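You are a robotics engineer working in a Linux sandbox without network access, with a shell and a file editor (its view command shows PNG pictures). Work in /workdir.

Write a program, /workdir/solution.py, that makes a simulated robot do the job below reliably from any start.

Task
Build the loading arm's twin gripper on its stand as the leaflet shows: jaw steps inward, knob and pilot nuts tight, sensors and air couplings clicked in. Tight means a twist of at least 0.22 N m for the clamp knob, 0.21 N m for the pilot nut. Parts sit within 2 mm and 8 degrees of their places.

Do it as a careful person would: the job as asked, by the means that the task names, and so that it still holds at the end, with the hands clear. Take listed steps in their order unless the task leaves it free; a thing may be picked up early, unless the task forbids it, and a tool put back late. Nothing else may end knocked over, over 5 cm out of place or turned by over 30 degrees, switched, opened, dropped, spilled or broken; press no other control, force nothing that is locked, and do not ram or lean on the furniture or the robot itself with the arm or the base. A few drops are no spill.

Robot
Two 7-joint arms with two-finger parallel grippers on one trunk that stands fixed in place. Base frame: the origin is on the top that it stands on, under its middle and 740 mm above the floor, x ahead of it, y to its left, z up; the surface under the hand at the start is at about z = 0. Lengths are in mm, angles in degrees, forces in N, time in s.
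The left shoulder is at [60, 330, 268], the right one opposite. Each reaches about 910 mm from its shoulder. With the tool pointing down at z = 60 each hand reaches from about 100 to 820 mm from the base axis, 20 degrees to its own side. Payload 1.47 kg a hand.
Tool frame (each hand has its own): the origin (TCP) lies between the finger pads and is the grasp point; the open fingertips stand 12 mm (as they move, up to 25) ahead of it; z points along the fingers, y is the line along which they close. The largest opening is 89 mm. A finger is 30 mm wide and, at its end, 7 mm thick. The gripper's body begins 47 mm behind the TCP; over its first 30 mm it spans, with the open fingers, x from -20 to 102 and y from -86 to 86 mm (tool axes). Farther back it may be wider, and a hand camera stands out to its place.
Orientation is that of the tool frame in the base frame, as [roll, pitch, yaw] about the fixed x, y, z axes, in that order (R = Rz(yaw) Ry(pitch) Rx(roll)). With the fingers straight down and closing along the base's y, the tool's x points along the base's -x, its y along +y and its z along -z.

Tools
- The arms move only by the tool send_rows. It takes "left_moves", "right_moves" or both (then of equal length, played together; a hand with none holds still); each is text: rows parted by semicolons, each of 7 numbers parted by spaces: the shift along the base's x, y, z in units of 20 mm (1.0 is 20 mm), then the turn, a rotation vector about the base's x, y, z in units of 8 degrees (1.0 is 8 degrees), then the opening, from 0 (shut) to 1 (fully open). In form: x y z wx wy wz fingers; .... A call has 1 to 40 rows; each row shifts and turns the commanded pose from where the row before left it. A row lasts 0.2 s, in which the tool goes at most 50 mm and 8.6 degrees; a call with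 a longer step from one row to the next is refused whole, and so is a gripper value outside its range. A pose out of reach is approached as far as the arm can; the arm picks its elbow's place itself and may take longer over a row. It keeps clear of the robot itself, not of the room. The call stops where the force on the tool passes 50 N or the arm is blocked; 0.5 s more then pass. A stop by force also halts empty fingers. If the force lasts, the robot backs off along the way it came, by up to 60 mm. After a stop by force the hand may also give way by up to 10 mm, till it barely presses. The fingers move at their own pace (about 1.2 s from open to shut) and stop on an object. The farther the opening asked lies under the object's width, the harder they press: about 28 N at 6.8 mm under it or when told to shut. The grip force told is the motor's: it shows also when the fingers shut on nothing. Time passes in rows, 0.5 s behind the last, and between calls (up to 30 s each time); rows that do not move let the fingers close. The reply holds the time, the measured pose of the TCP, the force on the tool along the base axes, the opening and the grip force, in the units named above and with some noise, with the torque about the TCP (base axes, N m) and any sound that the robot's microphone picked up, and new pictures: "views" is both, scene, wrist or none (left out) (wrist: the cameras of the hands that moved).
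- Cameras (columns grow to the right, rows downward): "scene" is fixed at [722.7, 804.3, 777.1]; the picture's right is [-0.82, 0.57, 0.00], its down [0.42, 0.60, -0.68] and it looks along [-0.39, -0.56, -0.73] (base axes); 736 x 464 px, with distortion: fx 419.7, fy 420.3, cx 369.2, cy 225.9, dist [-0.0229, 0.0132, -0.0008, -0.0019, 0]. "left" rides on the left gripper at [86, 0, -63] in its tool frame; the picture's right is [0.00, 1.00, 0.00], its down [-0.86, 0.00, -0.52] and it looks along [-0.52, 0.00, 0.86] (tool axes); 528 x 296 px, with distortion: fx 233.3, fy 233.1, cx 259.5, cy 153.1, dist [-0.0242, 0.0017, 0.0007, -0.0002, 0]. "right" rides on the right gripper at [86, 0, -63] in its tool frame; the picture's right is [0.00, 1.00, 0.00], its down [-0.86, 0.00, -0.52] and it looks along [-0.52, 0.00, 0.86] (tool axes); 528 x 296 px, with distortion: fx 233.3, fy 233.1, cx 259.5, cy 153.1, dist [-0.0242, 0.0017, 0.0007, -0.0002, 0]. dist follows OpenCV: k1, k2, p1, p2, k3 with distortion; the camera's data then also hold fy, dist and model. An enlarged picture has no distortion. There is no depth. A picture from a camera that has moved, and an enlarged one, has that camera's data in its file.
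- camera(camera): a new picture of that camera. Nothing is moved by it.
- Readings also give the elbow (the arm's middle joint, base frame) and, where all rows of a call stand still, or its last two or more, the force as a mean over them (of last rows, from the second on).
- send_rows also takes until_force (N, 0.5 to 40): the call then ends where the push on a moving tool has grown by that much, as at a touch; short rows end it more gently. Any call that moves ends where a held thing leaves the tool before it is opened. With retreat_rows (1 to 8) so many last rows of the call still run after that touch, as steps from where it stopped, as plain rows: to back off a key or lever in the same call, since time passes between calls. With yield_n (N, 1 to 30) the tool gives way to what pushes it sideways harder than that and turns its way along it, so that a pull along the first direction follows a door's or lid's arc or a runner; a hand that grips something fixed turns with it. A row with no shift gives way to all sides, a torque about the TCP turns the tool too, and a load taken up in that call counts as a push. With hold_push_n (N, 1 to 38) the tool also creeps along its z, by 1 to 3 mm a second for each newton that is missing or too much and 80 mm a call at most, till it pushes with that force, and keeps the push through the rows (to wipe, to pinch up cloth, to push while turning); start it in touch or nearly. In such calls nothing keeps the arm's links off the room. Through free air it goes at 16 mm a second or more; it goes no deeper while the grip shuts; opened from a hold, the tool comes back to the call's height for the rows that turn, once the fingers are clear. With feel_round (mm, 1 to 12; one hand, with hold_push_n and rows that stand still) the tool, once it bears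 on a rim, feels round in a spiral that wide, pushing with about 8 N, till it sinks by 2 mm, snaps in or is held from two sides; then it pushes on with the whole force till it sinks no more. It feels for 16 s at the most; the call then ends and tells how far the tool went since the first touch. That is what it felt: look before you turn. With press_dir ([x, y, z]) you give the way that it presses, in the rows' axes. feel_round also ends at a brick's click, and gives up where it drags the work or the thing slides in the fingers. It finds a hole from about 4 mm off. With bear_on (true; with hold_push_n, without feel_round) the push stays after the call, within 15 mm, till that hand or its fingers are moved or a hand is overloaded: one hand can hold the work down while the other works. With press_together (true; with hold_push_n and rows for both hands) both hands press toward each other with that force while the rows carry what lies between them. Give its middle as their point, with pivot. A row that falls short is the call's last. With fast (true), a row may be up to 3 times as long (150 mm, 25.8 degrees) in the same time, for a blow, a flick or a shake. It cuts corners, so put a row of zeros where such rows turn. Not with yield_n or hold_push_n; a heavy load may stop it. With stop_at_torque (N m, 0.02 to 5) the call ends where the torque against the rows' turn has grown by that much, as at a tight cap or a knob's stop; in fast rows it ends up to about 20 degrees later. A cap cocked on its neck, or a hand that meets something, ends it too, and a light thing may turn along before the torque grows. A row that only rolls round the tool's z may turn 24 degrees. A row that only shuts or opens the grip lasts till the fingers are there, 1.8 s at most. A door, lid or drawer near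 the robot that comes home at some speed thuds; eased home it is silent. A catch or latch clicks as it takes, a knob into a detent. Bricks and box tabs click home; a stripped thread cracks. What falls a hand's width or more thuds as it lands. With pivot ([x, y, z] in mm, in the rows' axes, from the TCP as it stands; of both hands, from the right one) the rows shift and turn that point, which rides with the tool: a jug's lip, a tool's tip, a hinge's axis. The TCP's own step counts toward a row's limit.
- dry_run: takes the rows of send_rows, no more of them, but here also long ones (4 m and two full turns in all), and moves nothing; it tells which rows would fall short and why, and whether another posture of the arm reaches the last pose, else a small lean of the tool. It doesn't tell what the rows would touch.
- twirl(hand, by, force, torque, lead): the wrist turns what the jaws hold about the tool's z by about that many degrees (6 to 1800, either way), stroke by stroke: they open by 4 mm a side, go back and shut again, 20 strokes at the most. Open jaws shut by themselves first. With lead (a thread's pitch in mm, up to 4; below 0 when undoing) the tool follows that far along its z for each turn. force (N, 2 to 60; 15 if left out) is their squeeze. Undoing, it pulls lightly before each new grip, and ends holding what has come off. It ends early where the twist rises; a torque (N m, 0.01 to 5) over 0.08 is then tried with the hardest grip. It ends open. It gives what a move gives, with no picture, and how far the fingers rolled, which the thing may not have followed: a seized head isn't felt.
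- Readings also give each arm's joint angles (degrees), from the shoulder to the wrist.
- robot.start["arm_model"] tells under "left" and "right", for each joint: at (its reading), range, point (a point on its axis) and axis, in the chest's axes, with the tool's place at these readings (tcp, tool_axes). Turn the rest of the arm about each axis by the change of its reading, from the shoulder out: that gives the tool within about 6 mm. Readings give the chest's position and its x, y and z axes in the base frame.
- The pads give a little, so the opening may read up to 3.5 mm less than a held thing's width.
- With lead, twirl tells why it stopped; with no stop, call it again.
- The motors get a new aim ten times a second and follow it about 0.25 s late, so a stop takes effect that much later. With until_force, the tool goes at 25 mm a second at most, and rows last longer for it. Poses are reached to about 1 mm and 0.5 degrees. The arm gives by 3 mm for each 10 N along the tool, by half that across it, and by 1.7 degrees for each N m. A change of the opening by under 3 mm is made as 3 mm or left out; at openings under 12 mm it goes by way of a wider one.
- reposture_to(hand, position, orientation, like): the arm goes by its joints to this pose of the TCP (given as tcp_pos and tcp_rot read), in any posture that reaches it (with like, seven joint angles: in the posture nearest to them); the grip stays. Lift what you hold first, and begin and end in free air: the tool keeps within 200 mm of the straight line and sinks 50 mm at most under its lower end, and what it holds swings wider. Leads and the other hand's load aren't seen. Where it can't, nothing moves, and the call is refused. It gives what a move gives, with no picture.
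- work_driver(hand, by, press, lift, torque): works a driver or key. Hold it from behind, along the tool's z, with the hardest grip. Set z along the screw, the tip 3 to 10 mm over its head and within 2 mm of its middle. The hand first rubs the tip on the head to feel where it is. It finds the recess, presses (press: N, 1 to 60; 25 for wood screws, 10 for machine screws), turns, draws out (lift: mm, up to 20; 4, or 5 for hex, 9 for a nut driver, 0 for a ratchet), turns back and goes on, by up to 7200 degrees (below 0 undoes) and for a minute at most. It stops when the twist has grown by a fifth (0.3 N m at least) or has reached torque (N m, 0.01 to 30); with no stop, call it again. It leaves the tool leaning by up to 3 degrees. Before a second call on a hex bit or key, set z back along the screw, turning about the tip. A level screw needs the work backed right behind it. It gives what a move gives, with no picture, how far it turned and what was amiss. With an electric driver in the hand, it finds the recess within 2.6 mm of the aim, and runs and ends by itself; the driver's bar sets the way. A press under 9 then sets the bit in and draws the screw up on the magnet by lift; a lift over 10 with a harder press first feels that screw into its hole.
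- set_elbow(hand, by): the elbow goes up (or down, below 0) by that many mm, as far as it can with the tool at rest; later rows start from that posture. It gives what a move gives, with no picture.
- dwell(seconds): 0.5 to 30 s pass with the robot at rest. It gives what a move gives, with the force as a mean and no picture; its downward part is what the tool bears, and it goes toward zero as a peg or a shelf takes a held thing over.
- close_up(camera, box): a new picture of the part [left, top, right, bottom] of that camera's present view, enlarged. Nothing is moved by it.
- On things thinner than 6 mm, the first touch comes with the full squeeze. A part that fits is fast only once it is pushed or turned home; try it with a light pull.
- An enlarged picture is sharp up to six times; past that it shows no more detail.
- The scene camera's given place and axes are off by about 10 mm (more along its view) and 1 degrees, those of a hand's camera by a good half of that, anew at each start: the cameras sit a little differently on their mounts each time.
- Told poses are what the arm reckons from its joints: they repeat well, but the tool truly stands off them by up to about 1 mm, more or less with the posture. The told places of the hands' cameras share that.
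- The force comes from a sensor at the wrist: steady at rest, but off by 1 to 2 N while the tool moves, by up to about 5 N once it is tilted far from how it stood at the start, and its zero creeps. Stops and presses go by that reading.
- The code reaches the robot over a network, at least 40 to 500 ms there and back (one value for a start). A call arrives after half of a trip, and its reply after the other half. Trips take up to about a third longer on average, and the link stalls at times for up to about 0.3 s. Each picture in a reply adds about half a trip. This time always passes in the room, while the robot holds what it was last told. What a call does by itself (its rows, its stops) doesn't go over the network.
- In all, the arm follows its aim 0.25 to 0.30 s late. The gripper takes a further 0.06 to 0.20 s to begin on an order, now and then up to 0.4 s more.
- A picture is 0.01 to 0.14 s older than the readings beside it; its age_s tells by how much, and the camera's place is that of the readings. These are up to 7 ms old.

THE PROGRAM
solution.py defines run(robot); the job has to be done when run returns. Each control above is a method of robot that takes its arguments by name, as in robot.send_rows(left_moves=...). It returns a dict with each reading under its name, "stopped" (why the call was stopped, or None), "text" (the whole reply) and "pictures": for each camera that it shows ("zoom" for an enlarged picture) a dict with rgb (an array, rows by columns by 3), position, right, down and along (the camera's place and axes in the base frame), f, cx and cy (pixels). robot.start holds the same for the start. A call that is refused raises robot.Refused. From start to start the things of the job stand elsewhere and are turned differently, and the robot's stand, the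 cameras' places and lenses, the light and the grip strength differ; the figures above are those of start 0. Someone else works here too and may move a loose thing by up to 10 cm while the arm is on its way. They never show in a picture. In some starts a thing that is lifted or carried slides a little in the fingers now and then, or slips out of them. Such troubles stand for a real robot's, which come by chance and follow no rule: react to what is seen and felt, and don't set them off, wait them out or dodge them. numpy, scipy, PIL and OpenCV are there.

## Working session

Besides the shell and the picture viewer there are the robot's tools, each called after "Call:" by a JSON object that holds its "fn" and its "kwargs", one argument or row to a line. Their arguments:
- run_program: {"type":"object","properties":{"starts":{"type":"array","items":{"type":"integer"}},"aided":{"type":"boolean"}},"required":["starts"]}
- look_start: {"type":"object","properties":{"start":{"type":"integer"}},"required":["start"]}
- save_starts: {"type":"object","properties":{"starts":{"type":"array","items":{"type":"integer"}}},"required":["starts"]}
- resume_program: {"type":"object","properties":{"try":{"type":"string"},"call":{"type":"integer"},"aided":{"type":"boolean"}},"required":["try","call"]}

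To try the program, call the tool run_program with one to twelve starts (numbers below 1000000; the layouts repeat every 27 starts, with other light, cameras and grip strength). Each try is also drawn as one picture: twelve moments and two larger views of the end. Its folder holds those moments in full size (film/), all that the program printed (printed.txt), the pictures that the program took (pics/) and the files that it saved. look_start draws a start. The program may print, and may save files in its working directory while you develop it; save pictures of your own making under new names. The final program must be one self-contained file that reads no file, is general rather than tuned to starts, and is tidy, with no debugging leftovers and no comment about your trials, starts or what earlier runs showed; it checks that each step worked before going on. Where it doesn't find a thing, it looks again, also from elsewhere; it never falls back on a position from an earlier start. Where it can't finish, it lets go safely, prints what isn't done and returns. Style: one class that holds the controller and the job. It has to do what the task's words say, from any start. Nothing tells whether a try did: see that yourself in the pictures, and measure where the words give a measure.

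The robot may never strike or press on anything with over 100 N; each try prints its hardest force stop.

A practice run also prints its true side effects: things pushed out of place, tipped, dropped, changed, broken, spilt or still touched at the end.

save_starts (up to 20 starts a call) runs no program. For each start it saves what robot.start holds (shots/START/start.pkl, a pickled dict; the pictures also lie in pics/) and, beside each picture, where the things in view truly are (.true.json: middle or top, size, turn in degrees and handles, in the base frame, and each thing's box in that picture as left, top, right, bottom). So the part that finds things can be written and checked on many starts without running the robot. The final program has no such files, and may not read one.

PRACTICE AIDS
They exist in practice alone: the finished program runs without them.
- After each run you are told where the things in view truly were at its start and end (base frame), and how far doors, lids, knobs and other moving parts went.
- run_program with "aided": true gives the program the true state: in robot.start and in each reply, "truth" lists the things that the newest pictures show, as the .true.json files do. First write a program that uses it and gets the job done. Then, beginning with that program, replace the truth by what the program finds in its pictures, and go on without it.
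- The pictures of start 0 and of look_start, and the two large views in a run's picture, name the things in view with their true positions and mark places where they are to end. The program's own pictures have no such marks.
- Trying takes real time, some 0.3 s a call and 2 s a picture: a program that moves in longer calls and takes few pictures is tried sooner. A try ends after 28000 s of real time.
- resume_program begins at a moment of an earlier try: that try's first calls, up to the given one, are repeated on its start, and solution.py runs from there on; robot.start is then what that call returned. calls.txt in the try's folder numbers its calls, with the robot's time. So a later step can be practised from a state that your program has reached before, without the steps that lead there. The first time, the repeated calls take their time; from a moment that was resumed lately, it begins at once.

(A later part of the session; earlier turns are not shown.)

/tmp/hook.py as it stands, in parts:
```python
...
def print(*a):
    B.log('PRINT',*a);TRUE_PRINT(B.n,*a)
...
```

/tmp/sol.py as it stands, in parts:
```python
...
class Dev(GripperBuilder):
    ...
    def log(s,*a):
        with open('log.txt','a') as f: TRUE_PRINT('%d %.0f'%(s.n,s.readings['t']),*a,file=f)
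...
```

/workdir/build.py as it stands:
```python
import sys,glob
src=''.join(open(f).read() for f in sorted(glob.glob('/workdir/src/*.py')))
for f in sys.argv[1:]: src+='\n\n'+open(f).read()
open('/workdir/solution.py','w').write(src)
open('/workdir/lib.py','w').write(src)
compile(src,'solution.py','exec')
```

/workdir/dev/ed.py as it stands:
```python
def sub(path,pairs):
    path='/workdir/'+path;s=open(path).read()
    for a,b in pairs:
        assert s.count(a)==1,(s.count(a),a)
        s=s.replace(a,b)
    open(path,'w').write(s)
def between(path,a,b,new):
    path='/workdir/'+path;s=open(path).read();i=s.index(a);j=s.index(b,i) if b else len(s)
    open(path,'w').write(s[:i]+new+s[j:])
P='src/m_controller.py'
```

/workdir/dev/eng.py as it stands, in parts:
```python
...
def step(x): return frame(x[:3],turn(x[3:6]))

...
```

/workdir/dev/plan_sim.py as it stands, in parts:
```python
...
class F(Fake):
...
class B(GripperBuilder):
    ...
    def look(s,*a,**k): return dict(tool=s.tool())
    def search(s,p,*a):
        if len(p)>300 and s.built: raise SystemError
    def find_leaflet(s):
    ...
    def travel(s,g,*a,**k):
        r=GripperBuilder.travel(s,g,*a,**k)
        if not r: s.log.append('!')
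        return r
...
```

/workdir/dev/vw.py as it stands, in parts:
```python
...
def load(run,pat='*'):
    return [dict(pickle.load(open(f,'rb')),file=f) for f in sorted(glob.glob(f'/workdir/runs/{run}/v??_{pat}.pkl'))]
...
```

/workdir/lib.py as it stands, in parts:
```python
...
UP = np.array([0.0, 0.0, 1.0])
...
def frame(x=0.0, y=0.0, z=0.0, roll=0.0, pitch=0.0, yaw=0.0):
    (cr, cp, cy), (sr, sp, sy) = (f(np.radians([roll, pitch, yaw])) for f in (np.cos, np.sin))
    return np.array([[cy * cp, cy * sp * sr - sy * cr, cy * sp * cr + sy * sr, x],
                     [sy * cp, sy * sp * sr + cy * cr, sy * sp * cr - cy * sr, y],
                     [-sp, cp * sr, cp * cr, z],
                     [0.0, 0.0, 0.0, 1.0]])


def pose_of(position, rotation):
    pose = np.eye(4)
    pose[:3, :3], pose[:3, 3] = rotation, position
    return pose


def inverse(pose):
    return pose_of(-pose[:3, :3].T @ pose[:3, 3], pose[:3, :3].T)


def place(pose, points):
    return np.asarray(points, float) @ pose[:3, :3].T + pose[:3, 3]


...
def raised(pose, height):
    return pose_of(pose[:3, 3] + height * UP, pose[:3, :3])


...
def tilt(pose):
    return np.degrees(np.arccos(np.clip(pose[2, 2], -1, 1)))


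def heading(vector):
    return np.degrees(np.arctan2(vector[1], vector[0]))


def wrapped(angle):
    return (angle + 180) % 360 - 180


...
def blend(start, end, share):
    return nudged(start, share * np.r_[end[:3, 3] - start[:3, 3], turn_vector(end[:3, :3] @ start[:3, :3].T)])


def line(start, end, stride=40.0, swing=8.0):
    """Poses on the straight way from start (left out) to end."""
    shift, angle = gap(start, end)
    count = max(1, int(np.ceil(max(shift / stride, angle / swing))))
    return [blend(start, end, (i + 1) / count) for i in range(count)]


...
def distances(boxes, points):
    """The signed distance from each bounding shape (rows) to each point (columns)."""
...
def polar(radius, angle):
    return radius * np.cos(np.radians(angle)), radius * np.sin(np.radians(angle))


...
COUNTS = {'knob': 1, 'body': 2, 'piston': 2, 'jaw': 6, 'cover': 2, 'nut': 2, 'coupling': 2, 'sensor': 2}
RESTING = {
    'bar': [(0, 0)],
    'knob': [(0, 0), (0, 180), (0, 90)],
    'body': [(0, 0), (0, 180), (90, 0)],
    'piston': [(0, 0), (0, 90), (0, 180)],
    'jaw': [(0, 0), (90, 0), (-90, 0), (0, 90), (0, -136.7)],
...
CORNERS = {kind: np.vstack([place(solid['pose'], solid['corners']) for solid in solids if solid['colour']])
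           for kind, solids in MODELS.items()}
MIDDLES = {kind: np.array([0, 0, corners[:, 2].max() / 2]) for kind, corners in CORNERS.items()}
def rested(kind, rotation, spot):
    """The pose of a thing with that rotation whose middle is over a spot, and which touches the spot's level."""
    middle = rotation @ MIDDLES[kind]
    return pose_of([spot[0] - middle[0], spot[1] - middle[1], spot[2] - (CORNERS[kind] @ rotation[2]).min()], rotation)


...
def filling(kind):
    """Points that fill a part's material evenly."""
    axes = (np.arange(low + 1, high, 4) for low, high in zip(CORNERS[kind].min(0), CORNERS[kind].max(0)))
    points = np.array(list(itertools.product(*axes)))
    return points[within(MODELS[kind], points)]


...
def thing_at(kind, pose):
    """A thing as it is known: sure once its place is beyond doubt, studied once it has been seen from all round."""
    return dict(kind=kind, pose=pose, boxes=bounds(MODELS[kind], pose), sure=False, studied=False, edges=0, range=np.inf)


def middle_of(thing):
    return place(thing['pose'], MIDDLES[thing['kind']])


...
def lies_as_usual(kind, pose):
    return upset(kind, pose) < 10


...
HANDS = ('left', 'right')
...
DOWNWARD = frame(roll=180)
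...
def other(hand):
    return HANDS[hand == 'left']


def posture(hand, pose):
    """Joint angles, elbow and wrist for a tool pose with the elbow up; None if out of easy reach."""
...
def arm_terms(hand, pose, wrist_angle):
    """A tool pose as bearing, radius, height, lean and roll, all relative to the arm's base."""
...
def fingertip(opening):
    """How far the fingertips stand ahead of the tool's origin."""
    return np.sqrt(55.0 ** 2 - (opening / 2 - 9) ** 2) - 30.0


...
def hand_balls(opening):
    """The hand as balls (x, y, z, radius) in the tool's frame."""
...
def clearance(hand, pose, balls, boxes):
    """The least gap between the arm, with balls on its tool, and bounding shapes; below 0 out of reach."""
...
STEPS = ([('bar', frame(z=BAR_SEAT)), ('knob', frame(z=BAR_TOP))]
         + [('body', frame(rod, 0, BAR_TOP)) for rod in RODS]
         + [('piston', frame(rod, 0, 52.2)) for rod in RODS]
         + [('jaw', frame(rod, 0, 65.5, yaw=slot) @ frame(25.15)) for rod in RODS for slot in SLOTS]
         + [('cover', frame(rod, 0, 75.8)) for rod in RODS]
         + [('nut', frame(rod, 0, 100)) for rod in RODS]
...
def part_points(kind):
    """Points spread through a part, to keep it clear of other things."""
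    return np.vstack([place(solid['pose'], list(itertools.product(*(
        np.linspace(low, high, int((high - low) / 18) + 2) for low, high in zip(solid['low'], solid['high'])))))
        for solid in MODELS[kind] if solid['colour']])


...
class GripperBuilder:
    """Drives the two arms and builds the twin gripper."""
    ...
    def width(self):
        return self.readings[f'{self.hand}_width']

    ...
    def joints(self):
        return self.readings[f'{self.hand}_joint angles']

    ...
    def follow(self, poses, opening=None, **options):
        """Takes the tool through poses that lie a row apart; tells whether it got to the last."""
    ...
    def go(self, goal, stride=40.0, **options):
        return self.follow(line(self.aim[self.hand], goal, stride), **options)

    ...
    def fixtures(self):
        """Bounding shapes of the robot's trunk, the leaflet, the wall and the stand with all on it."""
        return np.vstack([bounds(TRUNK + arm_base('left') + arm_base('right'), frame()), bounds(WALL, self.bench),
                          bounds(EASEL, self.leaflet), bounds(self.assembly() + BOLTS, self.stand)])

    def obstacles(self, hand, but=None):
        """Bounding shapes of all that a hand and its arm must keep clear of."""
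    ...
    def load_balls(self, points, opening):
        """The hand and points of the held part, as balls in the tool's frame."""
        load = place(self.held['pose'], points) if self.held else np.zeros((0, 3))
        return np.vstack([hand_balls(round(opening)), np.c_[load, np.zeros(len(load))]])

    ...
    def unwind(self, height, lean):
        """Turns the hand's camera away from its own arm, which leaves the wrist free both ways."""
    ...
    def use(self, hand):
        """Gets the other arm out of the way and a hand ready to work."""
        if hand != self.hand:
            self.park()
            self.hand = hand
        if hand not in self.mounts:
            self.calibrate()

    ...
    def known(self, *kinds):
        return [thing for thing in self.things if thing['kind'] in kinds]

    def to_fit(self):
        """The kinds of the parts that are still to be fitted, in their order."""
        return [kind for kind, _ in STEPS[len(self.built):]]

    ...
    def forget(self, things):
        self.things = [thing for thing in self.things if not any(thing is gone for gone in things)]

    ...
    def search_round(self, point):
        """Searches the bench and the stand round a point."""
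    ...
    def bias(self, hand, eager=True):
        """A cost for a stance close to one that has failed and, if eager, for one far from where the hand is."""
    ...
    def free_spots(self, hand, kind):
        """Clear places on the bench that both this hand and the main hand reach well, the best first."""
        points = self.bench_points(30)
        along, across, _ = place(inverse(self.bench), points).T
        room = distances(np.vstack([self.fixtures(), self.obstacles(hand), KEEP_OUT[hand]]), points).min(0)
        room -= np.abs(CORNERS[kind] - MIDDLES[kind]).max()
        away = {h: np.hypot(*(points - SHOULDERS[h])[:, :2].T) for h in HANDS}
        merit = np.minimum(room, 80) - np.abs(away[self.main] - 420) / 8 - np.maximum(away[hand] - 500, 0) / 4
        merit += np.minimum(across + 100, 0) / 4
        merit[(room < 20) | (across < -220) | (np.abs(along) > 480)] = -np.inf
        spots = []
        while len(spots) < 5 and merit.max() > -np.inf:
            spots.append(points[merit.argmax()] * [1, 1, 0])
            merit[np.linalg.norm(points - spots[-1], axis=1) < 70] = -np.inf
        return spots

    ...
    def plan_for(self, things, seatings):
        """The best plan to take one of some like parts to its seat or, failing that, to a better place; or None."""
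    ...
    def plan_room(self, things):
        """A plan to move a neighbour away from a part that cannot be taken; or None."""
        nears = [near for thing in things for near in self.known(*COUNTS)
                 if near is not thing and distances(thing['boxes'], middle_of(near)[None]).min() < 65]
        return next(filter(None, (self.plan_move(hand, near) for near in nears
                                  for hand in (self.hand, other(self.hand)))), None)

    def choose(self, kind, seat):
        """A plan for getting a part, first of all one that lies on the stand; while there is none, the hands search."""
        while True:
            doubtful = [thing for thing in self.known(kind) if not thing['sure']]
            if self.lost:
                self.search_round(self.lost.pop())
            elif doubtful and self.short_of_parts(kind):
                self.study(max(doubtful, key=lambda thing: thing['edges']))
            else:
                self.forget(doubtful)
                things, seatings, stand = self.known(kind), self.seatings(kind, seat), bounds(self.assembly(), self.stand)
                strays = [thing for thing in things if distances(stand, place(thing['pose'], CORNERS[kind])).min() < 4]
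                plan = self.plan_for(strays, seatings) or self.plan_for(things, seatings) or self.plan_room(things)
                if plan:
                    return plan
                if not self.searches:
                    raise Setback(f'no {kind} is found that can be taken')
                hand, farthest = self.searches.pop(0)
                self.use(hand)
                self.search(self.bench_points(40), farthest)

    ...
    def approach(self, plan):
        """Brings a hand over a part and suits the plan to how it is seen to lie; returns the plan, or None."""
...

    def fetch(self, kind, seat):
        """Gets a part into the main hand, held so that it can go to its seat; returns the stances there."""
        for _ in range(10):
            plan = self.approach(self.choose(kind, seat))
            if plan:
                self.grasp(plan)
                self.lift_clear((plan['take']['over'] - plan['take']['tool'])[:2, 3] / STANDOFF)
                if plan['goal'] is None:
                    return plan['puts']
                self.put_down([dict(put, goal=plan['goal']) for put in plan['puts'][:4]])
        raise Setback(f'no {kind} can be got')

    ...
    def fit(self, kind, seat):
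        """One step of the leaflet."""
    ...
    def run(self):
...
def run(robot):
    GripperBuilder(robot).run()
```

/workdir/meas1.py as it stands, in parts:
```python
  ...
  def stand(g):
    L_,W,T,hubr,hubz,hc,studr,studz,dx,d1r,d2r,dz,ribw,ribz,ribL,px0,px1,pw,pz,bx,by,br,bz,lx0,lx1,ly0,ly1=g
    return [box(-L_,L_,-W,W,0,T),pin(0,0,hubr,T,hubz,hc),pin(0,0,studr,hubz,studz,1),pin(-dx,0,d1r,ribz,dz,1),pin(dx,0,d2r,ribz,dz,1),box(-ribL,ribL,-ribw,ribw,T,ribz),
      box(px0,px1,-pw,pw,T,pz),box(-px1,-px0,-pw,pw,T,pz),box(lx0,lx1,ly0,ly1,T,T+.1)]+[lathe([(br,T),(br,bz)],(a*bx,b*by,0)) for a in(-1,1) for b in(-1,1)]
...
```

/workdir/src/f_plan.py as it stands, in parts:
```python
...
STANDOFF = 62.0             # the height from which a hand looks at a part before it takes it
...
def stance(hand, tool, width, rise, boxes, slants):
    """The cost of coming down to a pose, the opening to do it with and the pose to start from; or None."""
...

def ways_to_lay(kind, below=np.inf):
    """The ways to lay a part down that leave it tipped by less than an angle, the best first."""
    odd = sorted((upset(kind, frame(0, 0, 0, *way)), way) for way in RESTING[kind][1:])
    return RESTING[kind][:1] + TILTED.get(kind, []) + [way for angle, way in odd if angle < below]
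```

```bash
cd /workdir && cat > dev/mc.py <<'EOF'
# offline Monte-Carlo of planning: a last part of some kind lies anyhow anywhere
from plan_sim import *
import os,io,contextlib
def fresh(t): return dict(thing_at(t['kind'],t['pose']),sure=True)
def world3(run):
    n=int(run.split('start')[1])%27
    st=pickle.load(open(sorted(glob.glob(f'runs/{run}/state*.pk'),key=lambda f:int(f.split('state')[-1][:-3]))[0],'rb'))
    r=F(n);b=B(r);r.b=b;b.log=[]
    for k in('stand','bench','leaflet','main','side'): setattr(b,k,st[k])
    b.true_leaflet=b.leaflet;b.things=[fresh(t) for t in st['things'] if t['kind'] not in COUNTS or lies_as_usual(t['kind'],t['pose'])]
    if not b.known('rest'): b.things.append(fresh(dict(kind='rest',pose=b.stand@frame(0,140))))
    for b.hand in HANDS: b.unwind(345,0)
    b.hand=b.side;b.use(b.main);b.searches=[]
    return b
RUNS=[r[5:] for r in sorted(glob.glob('runs/015_start*')+glob.glob('runs/014_start*')) if glob.glob(r+'/state*.pk')]
def case(seed):
    rng=np.random.default_rng(seed);run=rng.choice(RUNS);b=world3(run)
    k=rng.choice([1,3,5,11,11,11,11,13,15,17,19]);kind,seat=STEPS[k];b.built=STEPS[:k]
    old=b.known(kind);b.things=[t for t in b.things if t['kind'] in('rack','rest') or (t['kind'] in b.to_fit() and t['kind']!=kind)]
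    way=RESTING[kind][rng.integers(len(RESTING[kind]))]
    while True:
        a=old[rng.integers(len(old))]['pose'][:3,3];s=(b.stand@seat)[:3,3]
        p=(a+(s-a)*rng.random()+rng.normal(0,45,3))*[1,1,0]
        if rng.random()<.2: p=place(b.stand,[rng.uniform(-160,160),rng.uniform(-45,45),10.1])
        t=fresh(dict(kind=kind,pose=rested(kind,frame(0,0,0,*way,rng.uniform(0,360))[:3,:3],p)))
        if distances(np.vstack([b.fixtures()]+[x['boxes'] for x in b.things]),place(t['pose'],part_points(kind)[:]*.9+MIDDLES[kind]*.1)).min()>0 and distances(np.vstack([b.fixtures()]+[x['boxes'] for x in b.things]),place(t['pose'],CORNERS[kind])).min()>-.2 and place(inverse(b.bench),p)[1]>-350: break
    b.things.append(t);b.info='%d %s %s %s at %s'%(seed,run,kind,way,place(inverse(b.bench),p).round().astype(int));b.step=kind,seat
    return b
if __name__=='__main__':
  for seed in (range(int(sys.argv[1]),int(sys.argv[2])) if sys.argv[1]!='l' else map(int,sys.argv[2:])):
    b=case(seed);t0=time.process_time();f=io.StringIO();ok=False
    try:
        with contextlib.redirect_stdout(f): b.fit(*b.step);ok=True
    except Setback as e: b.log.append(str(e))
    print('OK  ' if ok else 'FAIL',b.info,'%.0fs'%(time.process_time()-t0),' '.join(b.log),flush=True)
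EOF
./py - <<'EOF'
from ed import *
sub('dev/plan_sim.py',[("        if len(p)>300 and s.built: raise SystemError","        pass"),("    def search(s,p,*a):","    def search_round(s,p): pass\n    def search(s,p,*a):")])
EOF
(timeout 500 ./py dev/mc.py 0 60 > /tmp/mc0.txt 2>&1 &) ; timeout 500 ./py dev/mc.py 100 160 > /tmp/mc1.txt 2>&1; cat /tmp/mc0.txt /tmp/mc1.txt | cut -c1-150 | awk '$1!="OK" || 1' | sort | head -130
```

```text
FAIL 109 015_start1 jaw (90, 0) at [50 24 10] 7s no jaw is found that can be taken
FAIL 134 015_start34 sensor (0, 93) at [-68  29  10] 18s no sensor is found that can be taken
FAIL 16 015_start1 jaw (0, -136.7) at [382 286   0] 2s no jaw is found that can be taken
FAIL 26 015_start36 jaw (-90, 0) at [165  44   0] 7s no jaw is found that can be taken
FAIL 29 015_start46 knob (0, 180) at [125 -93   0] 81s kn*:183L20 ! ! ! ! kn/S*:181L10 kn/S*:186L59 kn/S*:150L19 ! ! ! ! ! ! ! ! ! ! ! no knob can be 
FAIL 35 014_start13 jaw (0, -136.7) at [ 57 -31  10] 6s no jaw is found that can be taken
FAIL 7 015_start46 jaw (0, 90) at [ 36 -41  10] 14s no jaw is found that can be taken
OK   0 015_start36 cover (0, 180) at [-273  135    0] 30s co*:172L19 co*:134L42 co:17
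OK   1 014_start6 jaw (0, 90) at [268 -14   0] 21s ja*:203 ja*:121L10 ja:17
OK   10 015_start32 sensor (0, 93) at [167  59   0] 5s se*:115L3 se:74L62
OK   100 015_start32 coupling (0, 93.5) at [393 228   0] 7s co*:135L3 co:86L63
OK   101 014_start18 sensor (0, 180) at [280  -4   0] 8s se*:195L40 se:77L62
OK   102 014_start6 body (0, 180) at [-203  -15    0] 5s bo*:185L49 bo*:75L49 bo:4
OK   103 015_start1 jaw (0, 0) at [ 21 -93   0] 4s ja:30
OK   104 015_start31 coupling (0, 93.5) at [ 251 -107    0] 7s co*:135L6 co:86L63
OK   105 014_start17 cover (0, 120) at [-337  144    0] 18s co*:139L42 co:17
OK   106 015_start1 sensor (0, 93) at [-66 -40  10] 11s se*:139L3 se:73L62
OK   107 014_start13 cover (0, 120) at [-205  114    0] 18s co*:139L42 co:17
OK   108 014_start11 coupling (0, 180) at [187 158   0] 13s co*:207L40 co:90L63
OK   11 014_start14 body (90, 0) at [-166 -130    0] 2s bo*:88L50 bo:6
OK   110 015_start2 sensor (0, 180) at [158 -71   0] 8s se*:194L40 se:77L62
OK   111 014_start6 body (90, 0) at [  43 -110    0] 4s bo*:84L30 bo:5
OK   112 014_start15 body (90, 0) at [-94 -82   0] 4s bo*:83L40 bo:5
OK   113 014_start17 knob (0, 90) at [355  36   0] 5s kn*:80L40 kn:4
OK   114 014_start14 nut (0, 90) at [  6 181   0] 8s nu*:177L9 nu*:103L30 nu:10
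OK   115 015_start27 cover (0, 0) at [-334    3    0] 3s co:22
OK   116 014_start16 body (0, 180) at [-188  106    0] 4s bo*:185L50 bo*:72L10 bo:4
OK   117 014_start14 coupling (0, 93.5) at [ 189 -142    0] 5s co:118L53
OK   118 014_start19 sensor (0, 180) at [213 -25   0] 8s se*:195L40 se:78L62
OK   119 014_start3 sensor (0, 180) at [284  62   0] 7s se*:195L50 se:78L62
OK   12 015_start27 piston (0, 180) at [-344   72    0] 21s pi*:198L49 pi*:156 pi*:93L40 pi:19
OK   120 014_start18 coupling (0, 93.5) at [233  60   0] 9s co*:188L3 co:88L63
OK   121 014_start17 jaw (90, 0) at [124 -95   0] 3s ja*:146L40 ja:17
OK   122 015_start36 coupling (0, 93.5) at [231  18   0] 7s co*:132L3 co:85L63
OK   123 014_start11 cover (0, 180) at [-199 -122    0] 36s co*:174L30 co*:128L39 co:17
OK   124 015_start37 nut (0, 90) at [346 174   0] 13s nu*:167 nu*:101L30 nu:10
OK   125 014_start6 coupling (0, 93.5) at [277 -26   0] 7s co*:133L3 co:86L63
OK   126 014_start17 knob (0, 0) at [388  18   0] 10s kn*:43L19 kn:2
OK   127 014_start9 knob (0, 180) at [214  -8   0] 13s kn*:162 kn*:180L59 kn*:111L33 kn:5
OK   128 015_start31 cover (0, 120) at [-231  145    0] 18s co*:107L39 co:17
OK   129 015_start1 jaw (0, 0) at [321 285   0] 3s ja*:46L10 ja:13
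OK   13 015_start37 coupling (0, 180) at [313  30   0] 12s co*:207L40 co:90L63
OK   130 015_start31 jaw (90, 0) at [166 152   0] 7s ja/S*:159L49 ja:34
OK   131 014_start6 cover (0, 0) at [-143  180    0] 5s co:21
OK   132 015_start36 body (0, 0) at [-224  -21    0] 1s bo:10
OK   133 015_start1 sensor (0, 93) at [197  70   0] 5s se:97L62
OK   135 014_start6 jaw (0, -136.7) at [  64 -131    0] 14s ja/S*:198L6 ja/S*:117L36 ja:30
OK   136 015_start8 body (0, 180) at [-313   10    0] 4s bo*:184L49 bo*:79L40 bo:5
OK   137 014_start9 coupling (0, 93.5) at [349  50   0] 4s co*:134L6 co:86L63
OK   138 015_start27 jaw (0, 90) at [ 162 -131    0] 13s ja*:207L10 ja*:120L10 ja:17
OK   139 014_start6 jaw (0, 90) at [366 211   0] 3s ja*:148L30 ja:17
OK   14 014_start14 coupling (0, 180) at [  88 -143    0] 20s co*:204L40 co:90L63
OK   140 015_start27 cover (0, 120) at [-43 168   0] 19s co*:123L59 co:17
OK   141 014_start19 nut (0, 90) at [232  54   0] 26s nu*:242L17 nu*:102L30 nu:10
OK   142 014_start11 knob (0, 180) at [74 76  0] 34s kn/S*:186 kn/S*:168 kn/S*:182L59 kn/S*:144L19 kn/S*:76L30 kn:17
OK   143 015_start46 jaw (0, 90) at [239 133   0] 3s ja*:166L59 ja:17
OK   144 014_start18 nut (0, 0) at [207 130   0] 5s nu:21
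OK   145 015_start1 jaw (0, 0) at [166  -1   0] 6s ja:102
OK   146 015_start37 nut (0, 0) at [185 166   0] 4s nu:20
OK   147 014_start12 sensor (0, 93) at [201  61   0] 4s se:98L62
OK   148 014_start13 cover (0, 180) at [ 76 -69   0] 33s co*:195L19 co*:134L42 co:17
OK   149 014_start18 knob (0, 90) at [  40 -115    0] 6s kn*:85L20 kn:4
OK   15 015_start46 cover (0, 120) at [ 30 -84   0] 17s co*:190L57 co:18
OK   17 015_start32 coupling (0, 93.5) at [410  89   0] 6s co*:134L3 co:86L63
OK   18 015_start37 jaw (90, 0) at [ 214 -212    0] 19s ja*:253L30 ja*:131L49 ja:17
OK   19 015_start2 jaw (90, 0) at [ 227 -196    0] 10s ja*:289L40 ja*:131L49 ja:17
OK   2 015_start36 piston (0, 0) at [-136  142    0] 4s pi:22
OK   20 015_start37 jaw (90, 0) at [156  17  10] 9s ja*:244 ja*:132L49 ja:17
OK   21 014_start17 nut (0, 0) at [ 22 113   0] 5s nu:37
OK   22 015_start32 jaw (0, 90) at [284 -20   0] 3s ja*:142L30 ja:17
OK   23 014_start11 cover (0, 180) at [-247  159    0] 29s co*:172L19 co*:135L42 co:17
OK   24 014_start19 jaw (0, 90) at [-196  162    0] 12s ja/S*:129L39 ja:33
OK   25 014_start9 body (90, 0) at [-214   63    0] 4s bo*:78L49 bo:4
OK   27 014_start11 cover (0, 0) at [-113 -157    0] 5s co:21
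OK   28 015_start30 coupling (0, 93.5) at [204 -14   0] 8s co*:127L3 co:85L63
OK   3 015_start34 knob (0, 0) at [342 372   0] 7s kn*:56L30 kn:3
OK   30 014_start13 piston (0, 180) at [-193  -69    0] 16s pi*:198L40 pi*:146L51 pi:19
OK   31 015_start1 coupling (0, 93.5) at [-104   43   10] 9s co:151L64
OK   32 015_start37 body (90, 0) at [-173  214    0] 3s bo*:72L20 bo:4
OK   33 015_start37 jaw (90, 0) at [163  48   0] 16s ja*:225 ja*:134L49 ja:19
OK   34 014_start12 knob (0, 0) at [56 83  0] 3s kn:16
OK   36 014_start19 body (0, 180) at [ 92 -87   0] 7s bo*:169L10 bo*:176L40 bo*:76L49 bo:4
OK   4 015_start31 sensor (0, 180) at [174  85   0] 10s se*:193L40 se:78L62
OK   5 015_start30 nut (0, 0) at [153 -67   0] 4s nu:19
OK   6 014_start6 jaw (-90, 0) at [172   0   0] 16s ja/S*:233 ja/S*:163L40 ja:32
OK   8 015_start31 jaw (90, 0) at [207 -62   0] 3s ja*:149L40 ja:17
OK   9 014_start3 coupling (0, 180) at [  -7 -128    0] 16s co*:204L40 co:90L63
```

```bash
cd /workdir && cat dev/t10.py | head -30; cat > /tmp/t.py <<'EOF'
from mc import *
b=case(29)
T=B.travel
def tr(s,g,*a,**k):
    r=T(s,g,*a,**k)
    if not r:
        boxes=s.obstacles(s.hand);balls=s.load_balls(s.held and part_points(s.held['kind']),s.width())
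        print('NOWAY',s.hand,'from',arm_terms(s.hand,s.aim[s.hand],s.joints()[6]).round(),'to',arm_terms(s.hand,g[0],0).round(),'held',bool(s.held),a[:1],'rooms',[round(clearance(s.hand,p,balls,boxes),1) for p in (s.aim[s.hand],g[0])],posture(s.hand,g[0]) and posture(s.hand,g[0])[0].round(), 'low',(place(g[0],balls[:,:3])[:,2]-balls[:,3]).min().round())
        s.cnt=getattr(s,'cnt',0)+1
        if s.cnt>7: raise SystemExit
    return r
B.travel=tr
b.fit(*b.step)
EOF
./py /tmp/t.py
```

```text
from ps2 import *
import collections
def why(b,hand,t,rise=STANDOFF):
    kind=t['kind'];boxes=b.obstacles(hand,t);out=[];cnt=collections.Counter()
    for g,grip in enumerate(grips(kind)):
        for sp in spins(kind):
            tool=t['pose']@sp@grip['pose'];lean=180-tilt(tool);w=grip['width']
            if lean>66 or abs(tool[2,1])>.139: continue
            cl=hand_balls(w)
            if (place(tool,cl[:,:3])[:,2]-1.25*cl[:,3]).min()<.9: cnt['bench']+=1;continue
            p=posture(hand,tool)
            if p is None: cnt['posture']+=1;continue
            balls=np.vstack([cl,hand_balls(w+5)]);R=[]
            for h in(0,rise):
                T=raised(tool,h);al=np.vstack([boxes,KEEP_OUT[hand]]);D=distances(al,place(T,balls[:,:3]))-balls[:,3];i,j=np.unravel_index(D.argmin(),D.shape)
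                R.append((round(clearance(hand,T,balls,boxes),1),h,round(D.min(),1),al[i,12:15].round(),balls[j].round()))
            out.append((min(R,key=lambda r:r[0]),w,round(lean),p[0].round()))
    print(hand,dict(cnt),len(out))
    for o in sorted(out,key=lambda o:-o[0][0])[:5]: print('   ',o)
if __name__=='__main__':
  for n in sys.argv[1:]:
    b=failed(n);kind,seat=STEPS[len(b.built)];b.hand=b.main
    for t in b.known(kind):
        print(n,kind,place(inverse(b.stand),t['pose'][:3,3]).round(),t['pose'][:3,3].round())
        for hand in HANDS: why(b,hand,t)
NOWAY left from [-100.  466.   90.  -20.    2.   85.] to [-99. 467.  93. -60.   6. -96.] held False (89.0,) rooms [np.float64(9.5), np.float64(8.0)] [  77.   33.    0.  108.   50.   83. -146.] low 68.0
NOWAY left from [-100.  466.   90.  -20.    2.   85.] to [-99. 467.  93. -60.   6. -96.] held False (45,) rooms [np.float64(9.5), np.float64(8.0)] [  77.   33.    0.  108.   50.   83. -146.] low 68.0
NOWAY right from [ 45. 380. 740.   0. -70.   0.] to [114. 223.  92.  -6.   8.  36.] held False (89.0,) rooms [np.float64(158.5), np.float64(10.6)] [118. -31.   0. 168.  -7.  51. -27.] low 77.0
NOWAY right from [ 45. 380. 740.   0. -70.   0.] to [114. 223.  92.  -6.   8.  36.] held False (45,) rooms [np.float64(158.5), np.float64(10.6)] [118. -31.   0. 168.  -7.  51. -27.] low 77.0
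NOWAY right from [ 43. 172. 100.   5.  19. -13.] to [113. 221. 100. -18.   8.  67.] held True () rooms [np.float64(61.3), np.float64(17.8)] [128. -29.   0. 166. -19.  57. -40.] low 68.0
NOWAY right from [ 43. 172. 100.   5.  19. -13.] to [113. 221. 100. -18.   8.  67.] held True () rooms [np.float64(61.3), np.float64(17.8)] [128. -29.   0. 166. -19.  57. -40.] low 68.0
NOWAY right from [ 43. 172. 100.   5.  19. -13.] to [113. 221. 100. -20.  -2.  97.] held True () rooms [np.float64(61.3), np.float64(27.2)] [130. -39.   0. 174. -25.  52. -63.] low 68.0
NOWAY right from [113. 221.  92.  20.   2. -83.] to [117. 220.  91. -40.  -2.  93.] held False (89.0,) rooms [np.float64(12.8), np.float64(34.5)] [149. -20.   0. 166. -39.  63. -34.] low 64.0
```

```bash
cd /workdir && cat > /tmp/e4.py <<'EOF'
from ed import *
sub('src/f_plan.py',[('''def ways_to_lay(''','''def drags(hand, thing, boxes, bias):
    """Plans for dragging a part into the open under the shut fingertips, the best first."""
    middle, balls, tips = middle_of(thing), hand_balls(5), hand_balls(5)[hand_balls(5)[:, 2] > fingertip(5) - 2, :3]
    outline = place(thing['pose'], CORNERS[thing['kind']]) + 1.5 * UP
    tops = {(x // 5, y // 5): np.array([x, y, z + 2])
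            for x, y, z in sorted(place(thing['pose'], filling(thing['kind'])), key=lambda point: point[2])}
    shifts = []
    for shift in (np.r_[polar(60, angle), 0] for angle in range(0, 360, 20)):
        rooms = [distances(boxes, outline + share * shift).min() for share in np.linspace(0, 1, 9)]
        if min(rooms) > min(rooms[0], 0.5) - 1:
            shifts.append((distances(boxes, (middle + shift) * [[1, 1, 0], [1, 1, 1]]).min(), shift))
    shifts = [shift for _, shift in sorted(shifts, key=lambda entry: -entry[0])[:4]]
    tools = []
    for lean, yaw, roll in itertools.product((0, 20, 40, 60), range(0, 360, 20), (0, 90, -90)):
        rotation = (frame(pitch=-lean, yaw=yaw) @ frame(yaw=roll) @ DOWNWARD)[:3, :3]
        edge = tips @ rotation.T
        edge = edge[edge[:, 2] < edge[:, 2].min() + 1].mean(0) - UP
        tools += [(lean ** 2 / 100 + 2 * np.hypot(*(top - middle)[:2]) + middle[2] - top[2], pose_of(top - edge, rotation))
                  for top in tops.values() if lean or not roll]
    near = boxes[distances(boxes, middle[None])[:, 0] < 120]
    tools = [(cost + bias(tool), tool) for cost, tool in tools
             if (distances(near, place(tool, balls[:, :3])) - balls[:, 3]).min(initial=9) > 1]
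    for _, tool in sorted(tools, key=lambda entry: entry[0]):
        take = stance(hand, tool, 0, STANDOFF, boxes, (0, 0.6, -0.6))
        for shift in shifts if take else ():
            if all(clearance(hand, frame(*share * shift) @ tool, balls, boxes) > 0.7 for share in (0.15, 0.4, 0.7, 1)):
                yield dict(hand=hand, thing=thing, take=take, shift=shift)


def ways_to_lay(''')])
sub(P,[('''    def choose(''','''    def plan_drag(self, things):
        """A plan to drag a part that cannot be taken into the open; or None."""
        return next((plan for thing in things for hand in (self.hand, other(self.hand))
                     for plan in drags(hand, thing, self.obstacles(hand, thing), self.bias(hand, eager=False))), None)

    def choose('''),
("""                plan = self.plan_for(strays, seatings) or self.plan_for(things, seatings) or self.plan_room(things)
""","""                plan = (self.plan_for(strays, seatings) or self.plan_drag(strays) or self.plan_for(things, seatings)
                        or self.plan_room(things) or self.plan_drag(things))
"""),
("""            plan = self.approach(self.choose(kind, seat))
            if plan:
""","""            plan = self.choose(kind, seat)
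            plan = self.drag(plan) if 'shift' in plan else self.approach(plan)
            if plan:
"""),
('''    def fetch(''','''    def drag(self, plan):
        """Drags a part into the open under the shut fingertips, and leaves it to be looked for there."""
        take, thing = plan['take'], plan['thing']
        self.use(plan['hand'])
        self.shunned.append((self.hand, take['tool']))
        if self.travel([take['over']], take['opening'], [take['tool']]):
            self.go(blend(take['tool'], take['over'], 0.2), 5, until_force=3)
            self.go(blend(take['tool'], take['over'], -0.1), 1.2, until_force=3)
            start = raised(self.aim[self.hand], -1.5)
            self.follow([start] + line(start, frame(*plan['shift']) @ start, 4), until_force=20)
            self.go(take['over'] @ inverse(take['tool']) @ self.aim[self.hand], 10, until_force=20)
            self.forget([thing])
            self.lost.append(middle_of(thing) + plan['shift'] / 2)

    def fetch('''),
("""        merit = np.minimum(room, 80) - np.abs(away[self.main] - 420) / 8 - np.maximum(away[hand] - 500, 0) / 4
        merit += np.minimum(across + 100, 0) / 4
""","""        headroom = distances(self.fixtures(), points + 150 * UP).min(0)
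        merit = np.minimum(room, 80) + np.minimum(headroom, 220) / 4 + np.minimum(across + 100, 0) / 4
        merit -= sum(np.maximum(np.abs(away[h] - 430) - 50, 0) for h in {hand, self.main}) / 4
"""),
])
sub('dev/plan_sim.py',[("    def search_round(s,p): pass\n","""    def search_round(s,p): pass
    def drag(s,p):
        s.log.append('DRAG%s L%d'%('' if p['hand']==s.main else '/S',180-tilt(p['take']['tool'])));GripperBuilder.drag(s,p);t=p['thing']
        if not any(t is x for x in s.things): s.things.append(dict(thing_at(t['kind'],rested(t['kind'],t['pose'][:3,:3],(middle_of(t)+p['shift'])*[1,1,0])),sure=True))
""")])
EOF
./py /tmp/e4.py; ./py build.py; (timeout 500 ./py dev/mc.py l 109 134 16 26 > /tmp/mc0.txt 2>&1 &) ; timeout 500 ./py dev/mc.py l 35 7 29 142 > /tmp/mc1.txt 2>&1; sleep 5; cat /tmp/mc0.txt /tmp/mc1.txt | cut -c1-190
```

```text
FAIL 109 015_start1 jaw (90, 0) at [50 24 10] 24s no jaw is found that can be taken
FAIL 134 015_start34 sensor (0, 93) at [-68  29  10] 35s no sensor is found that can be taken
OK   35 014_start13 jaw (0, -136.7) at [ 57 -31  10] 17s DRAG L19 ja*:185L3 ja*:116L56 ja:18
OK   7 015_start46 jaw (0, 90) at [ 36 -41  10] 17s DRAG L19 ja/S*:144L10 ja:30
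OK   29 015_start46 knob (0, 180) at [125 -93   0] 13s kn*:184L20 kn*:180L59 kn*:169L56 kn:5
OK   142 014_start11 knob (0, 180) at [74 76  0] 18s kn/S*:185 kn/S*:184L59 kn/S*:178L56 kn:20
```

```bash
cd /workdir && cat /tmp/mc0.txt | cut -c1-150; cat > /tmp/t.py <<'EOF'
from mc import *
import collections
for seed in (109,134):
    b=case(seed);thing=b.known(b.step[0])[0];hand=b.main;boxes=b.obstacles(hand,thing)
    print(b.info,'extent',place(inverse(b.bench)@thing['pose'],CORNERS[thing['kind']]).min(0),place(inverse(b.bench)@thing['pose'],CORNERS[thing['kind']]).max(0))
    middle, balls, tips = middle_of(thing), hand_balls(5), hand_balls(5)[hand_balls(5)[:, 2] > fingertip(5) - 2, :3]
    outline = place(thing['pose'], CORNERS[thing['kind']]) + 1.5 * UP
    tops = {(x // 5, y // 5): np.array([x, y, z + 2]) for x, y, z in sorted(place(thing['pose'], filling(thing['kind'])), key=lambda point: point[2])}
    n=0
    for shift in (np.r_[polar(60, angle), 0] for angle in range(0, 360, 20)):
        rooms = [distances(boxes, outline + share * shift).min() for share in np.linspace(0, 1, 9)]
        n+=min(rooms) > min(rooms[0], 0.5) - 1
    near = boxes[distances(boxes, middle[None])[:, 0] < 120];R=[]
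    for lean, yaw, roll in itertools.product((0, 20, 40, 60,70), range(0, 360, 20), (0, 90, -90)):
        rotation = (frame(pitch=-lean, yaw=yaw) @ frame(yaw=roll) @ DOWNWARD)[:3, :3]
        edge = tips @ rotation.T;edge = edge[edge[:, 2] < edge[:, 2].min() + 1].mean(0) - UP
        for top in tops.values():
            tool=pose_of(top-edge,rotation);D=distances(near, place(tool, balls[:, :3])) - balls[:, 3];R.append((D.min().round(1),lean,wrapped(yaw-heading(b.bench[:,0])).round(),roll,place(inverse(b.bench),top).round(),balls[D.min(0).argmin()].round(),posture(hand,tool) is not None))
    print(n,'shifts')
    for r in sorted(R,key=lambda r:-r[0])[:6]: print('  ',r)
EOF
./py /tmp/t.py
```

```text
FAIL 109 015_start1 jaw (90, 0) at [50 24 10] 24s no jaw is found that can be taken
FAIL 134 015_start34 sensor (0, 93) at [-68  29  10] 35s no sensor is found that can be taken
OK   16 015_start1 jaw (0, -136.7) at [382 286   0] 15s DRAG L40 DRAG L40 DRAG L19 ja*:201L16 ja*:115L56 ja:17
OK   26 015_start36 jaw (-90, 0) at [165  44   0] 9s DRAG L0 ja*:145L40 ja:17
109 015_start1 jaw (90, 0) at [50 24 10] extent [35.82  9.87 10.1 ] [63.65 38.98 21.9 ]
7 shifts
   (np.float64(1.6), 70, np.float64(-95.0), 0, array([61., 38., 21.]), array([ 3., -8., 24.,  1.]), False)
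   (np.float64(1.0), 70, np.float64(-95.0), 0, array([53., 37., 21.]), array([ 3., -8., 24.,  1.]), False)
   (np.float64(1.0), 70, np.float64(-95.0), 90, array([61., 38., 21.]), array([14.,  8., 24.,  1.]), True)
   (np.float64(1.0), 70, np.float64(-95.0), -90, array([61., 38., 21.]), array([-14.,  -8.,  24.,   1.]), True)
   (np.float64(0.4), 70, np.float64(-95.0), 0, array([45., 37., 21.]), array([ 3., -8., 24.,  1.]), False)
   (np.float64(0.4), 70, np.float64(-95.0), 90, array([53., 37., 21.]), array([14.,  8., 24.,  1.]), True)
134 015_start34 sensor (0, 93) at [-68  29  10] extent [-90.21  18.23  10.1 ] [-45.84  41.67  26.29]
8 shifts
   (np.float64(2.4), 70, np.float64(-95.0), 0, array([-55.,  39.,  22.]), array([ 3., -8., 24.,  1.]), False)
   (np.float64(1.8), 70, np.float64(-95.0), 90, array([-55.,  39.,  22.]), array([14.,  8., 24.,  1.]), True)
   (np.float64(1.8), 70, np.float64(-95.0), -90, array([-55.,  39.,  22.]), array([-14.,  -8.,  24.,   1.]), True)
   (np.float64(1.2), 70, np.float64(-95.0), 0, array([-59.,  38.,  22.]), array([ 3., -8., 24.,  1.]), False)
   (np.float64(1.1), 70, np.float64(-75.0), 0, array([-55.,  39.,  22.]), array([ 3.,  8., 24.,  1.]), False)
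   (np.float64(0.6), 70, np.float64(-95.0), 90, array([-59.,  38.,  22.]), array([14.,  8., 24.,  1.]), True)
```

```bash
cd /workdir && cat > /tmp/e5.py <<'EOF'
from ed import *
between('src/f_plan.py','def drags(','def ways_to_lay(','''def ways_out(thing, boxes):
    """Level shifts that take a part into the open, the best first."""
    outline, found = place(thing['pose'], CORNERS[thing['kind']]) + 1.5 * UP, []
    for shift in (np.r_[polar(60, angle), 0] for angle in range(0, 360, 20)):
        rooms = [distances(boxes, outline + share * shift).min() for share in np.linspace(0, 1, 9)]
        if min(rooms) > min(rooms[0], 0.5) - 1:
            found.append((distances(boxes, (middle_of(thing) + shift) * [[1, 1, 0], [1, 1, 1]]).min(), shift))
    return [shift for _, shift in sorted(found, key=lambda entry: -entry[0])[:4]]


def presses(thing):
    """Tool poses in which the shut fingertips bear on a part from above, with their costs."""
    middle, face = middle_of(thing), np.array(list(itertools.product((-12, 0, 12), (-7, 0, 7), [fingertip(5)])))
    tops = {(x // 7, y // 7): np.array([x, y, z + 2])
            for x, y, z in sorted(place(thing['pose'], filling(thing['kind'])), key=lambda point: point[2])}
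    for lean, yaw, roll in itertools.product((0, 12, 30, 50, 68), range(0, 360, 20), (0, 90, -90)):
        rotation = (frame(pitch=-lean, yaw=yaw) @ frame(yaw=roll) @ DOWNWARD)[:3, :3]
        spots = face @ rotation.T
        for spot, top in itertools.product(spots[spots[:, 2] < spots[:, 2].min() + 5.5], tops.values()):
            if (lean or not roll) and (lean < 20 or spot[2] < spots[:, 2].min() + 1):
                off_centre = 2 * np.hypot(*(top - middle)[:2]) + np.linalg.norm(spot - spots[4]) / 2
                yield lean ** 2 / 100 + off_centre + middle[2] - top[2], pose_of(top - spot, rotation)


def drags(hand, thing, boxes, bias):
    """Plans for dragging a part into the open under the shut fingertips, the best first."""
    shifts, balls = ways_out(thing, boxes), hand_balls(5)
    near = boxes[distances(boxes, middle_of(thing)[None])[:, 0] < 30]
    for _, tool in sorted(presses(thing) if shifts else [], key=lambda entry: entry[0] + bias(entry[1])):
        if (distances(near, place(tool, balls[:, :3])) - balls[:, 3]).min(initial=np.inf) > 0.7:
            take = stance(hand, tool, 0, STANDOFF, boxes, (0, 0.6, -0.6))
            for shift in shifts if take else ():
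                if all(clearance(hand, frame(*share * shift) @ tool, balls, boxes) > 0.7 for share in (0.15, 0.5, 1)):
                    yield dict(hand=hand, thing=thing, take=take, shift=shift)


''')
EOF
./py /tmp/e5.py; ./py build.py; (timeout 500 ./py dev/mc.py l 109 134 16  > /tmp/mc0.txt 2>&1 &) ; timeout 500 ./py dev/mc.py l 35 7 26 > /tmp/mc1.txt 2>&1; sleep 25; cat /tmp/mc0.txt /tmp/mc1.txt | cut -c1-190
```

```text
OK   109 015_start1 jaw (90, 0) at [50 24 10] 19s DRAG L0 ja*:214 ja*:132L49 ja:18
OK   134 015_start34 sensor (0, 93) at [-68  29  10] 13s DRAG L0 se:83L52
OK   16 015_start1 jaw (0, -136.7) at [382 286   0] 18s DRAG L30 DRAG L30 DRAG L30 DRAG L11 ja*:198L6 ja*:114L56 ja:17
OK   35 014_start13 jaw (0, -136.7) at [ 57 -31  10] 14s DRAG L11 ja*:185L3 ja*:116L56 ja:18
OK   7 015_start46 jaw (0, 90) at [ 36 -41  10] 23s DRAG L11 ja/S*:208 ja/S*:114L39 ja:31
OK   26 015_start36 jaw (-90, 0) at [165  44   0] 7s DRAG L0 ja*:145L40 ja:17
```

```bash
cd /workdir && cat > dev/mf.py <<'EOF'
# kinematic run of the whole job on surveyed worlds
from mc import *
def full(run):
    b=world3(run);b.find_stand=b.survey=lambda:None
    for k in COUNTS:
        while len(b.known(k))<COUNTS[k]: b.things.append(fresh(dict(kind=k,pose=rested(k,frame(0,0,0,*RESTING[k][0])[:3,:3],b.free_spots(b.main,k)[0]))))
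    return b
if __name__=='__main__':
  for run in sys.argv[1:]:
    b=full(run);t0=time.process_time();b.run();print(run,b.main,'%.0fs cpu %.0fs sim'%(time.process_time()-t0,b.readings['t']),' '.join(b.log),flush=True)
EOF
ls -d runs/01[2-5]*| tr '\n' ' '; (timeout 560 ./py dev/mf.py 015_start32 015_start8 015_start31 014_start19 > /tmp/mc0.txt 2>&1 &) ; timeout 560 ./py dev/mf.py 015_start46 015_start37 014_start11 014_start3 > /tmp/mc1.txt 2>&1; sleep 15; cat /tmp/mc0.txt /tmp/mc1.txt | cut -c1-420
```

```text
runs/012_start0 runs/012_start1 runs/012_start10 runs/012_start2 runs/012_start4 runs/012_start5 runs/012_start7 runs/012_start8 runs/013_start0 runs/013_start7 runs/014_start11 runs/014_start12 runs/014_start13 runs/014_start14 runs/014_start15 runs/014_start16 runs/014_start17 runs/014_start18 runs/014_start19 runs/014_start3 runs/014_start6 runs/014_start9 runs/015_start1 runs/015_start2 runs/015_start27 runs/015_start30 runs/015_start31 runs/015_start32 runs/015_start34 runs/015_start36 runs/015_start37 runs/015_start38 runs/015_start46 runs/015_start8 The twin gripper is built.
015_start32 left 96s cpu 914s sim ba:30 kn:10 bo:11 bo:10 pi:24 pi:22 ja:24 ja:40 ja:54 ja*:94L30 ja:17 ja*:61L19 ja:15 ja*:96L30 ja:15 co:22 co:57 nu:16 nu*:99L30 nu:11 co:106L53 co*:149L3 co:86L63 se*:116L3 se:75L62 se*:117L7 se:75L62
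The twin gripper is built.
015_start8 left 86s cpu 855s sim ba:111L10 kn:11 bo:9 bo:12 pi:23 pi:22 ja:22 ja:23 ja:36 ja:34 ja*:44L10 ja:13 ja*:118L19 ja:18 co:24 co:22 nu:16 nu*:51L10 nu:8 co:104L53 co*:143L16 co:86L63 se:117L52 se*:120L7 se:74L62
The twin gripper is built.
015_start31 left 77s cpu 842s sim ba:100L7 kn:13 bo:10 bo:9 pi:22 pi:22 ja:19 ja:23 ja:23 ja:25 ja:46 ja*:60L30 ja:15 co:22 co:22 nu:14 nu:19 co*:149L3 co:87L63 co*:135L6 co:86L63 se*:133L27 se:75L62 se*:116L7 se:75L62
The twin gripper is built.
014_start19 left 100s cpu 945s sim ba:28 kn*:32L10 kn:1 bo*:38L19 bo:2 bo*:33L10 bo:1 pi:23 pi:23 ja:23 ja:26 ja:27 ja:31 ja:40 ja:50 co:22 co:21 nu:13 nu:19 co*:132L6 co:86L63 ! ! ! ! co*:219L30 co:91L63 se*:124L17 se:75L62 se*:134L23 se:74L62
The twin gripper is built.
015_start46 left 116s cpu 945s sim ba:28 kn*:32L10 kn:1 bo*:31L10 bo:1 bo*:59L30 bo:4 pi:25 pi:23 ja:22 ja:26 ja:27 ja:25 ja:28 ja:50 co:22 co:21 nu:13 nu:19 co*:132L6 co:86L63 ! ! ! ! co/S*:221L30 co:106L63 se*:132L23 se:75L62 se*:126L17 se:74L62
The twin gripper is built.
015_start37 left 80s cpu 924s sim ba:29 kn:38 bo:10 bo*:35L10 bo:1 pi:21 pi:23 ja:22 ja:24 ja:24 ja:23 ja:68 ja*:54L19 ja:16 co:26 co:22 nu:17 nu:45 co*:175L26 co:88L63 co*:136L6 co:86L63 se*:160L3 se:77L62 se*:161L7 se:78L62
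The twin gripper is built.
014_start11 left 108s cpu 1009s sim ba:29 kn:10 bo:11 bo:8 pi:23 pi:23 ja:23 ja:26 ja:39 ja:32 ja*:62L30 ja:17 ja*:52L19 ja:16 co:25 co*:81L30 co:16 nu:15 nu*:51L10 nu:8 co*:151L33 co:86L63 co*:159L26 co:87L63 se*:116L3 se:73L62 se/S*:148L23 se:100L52
```

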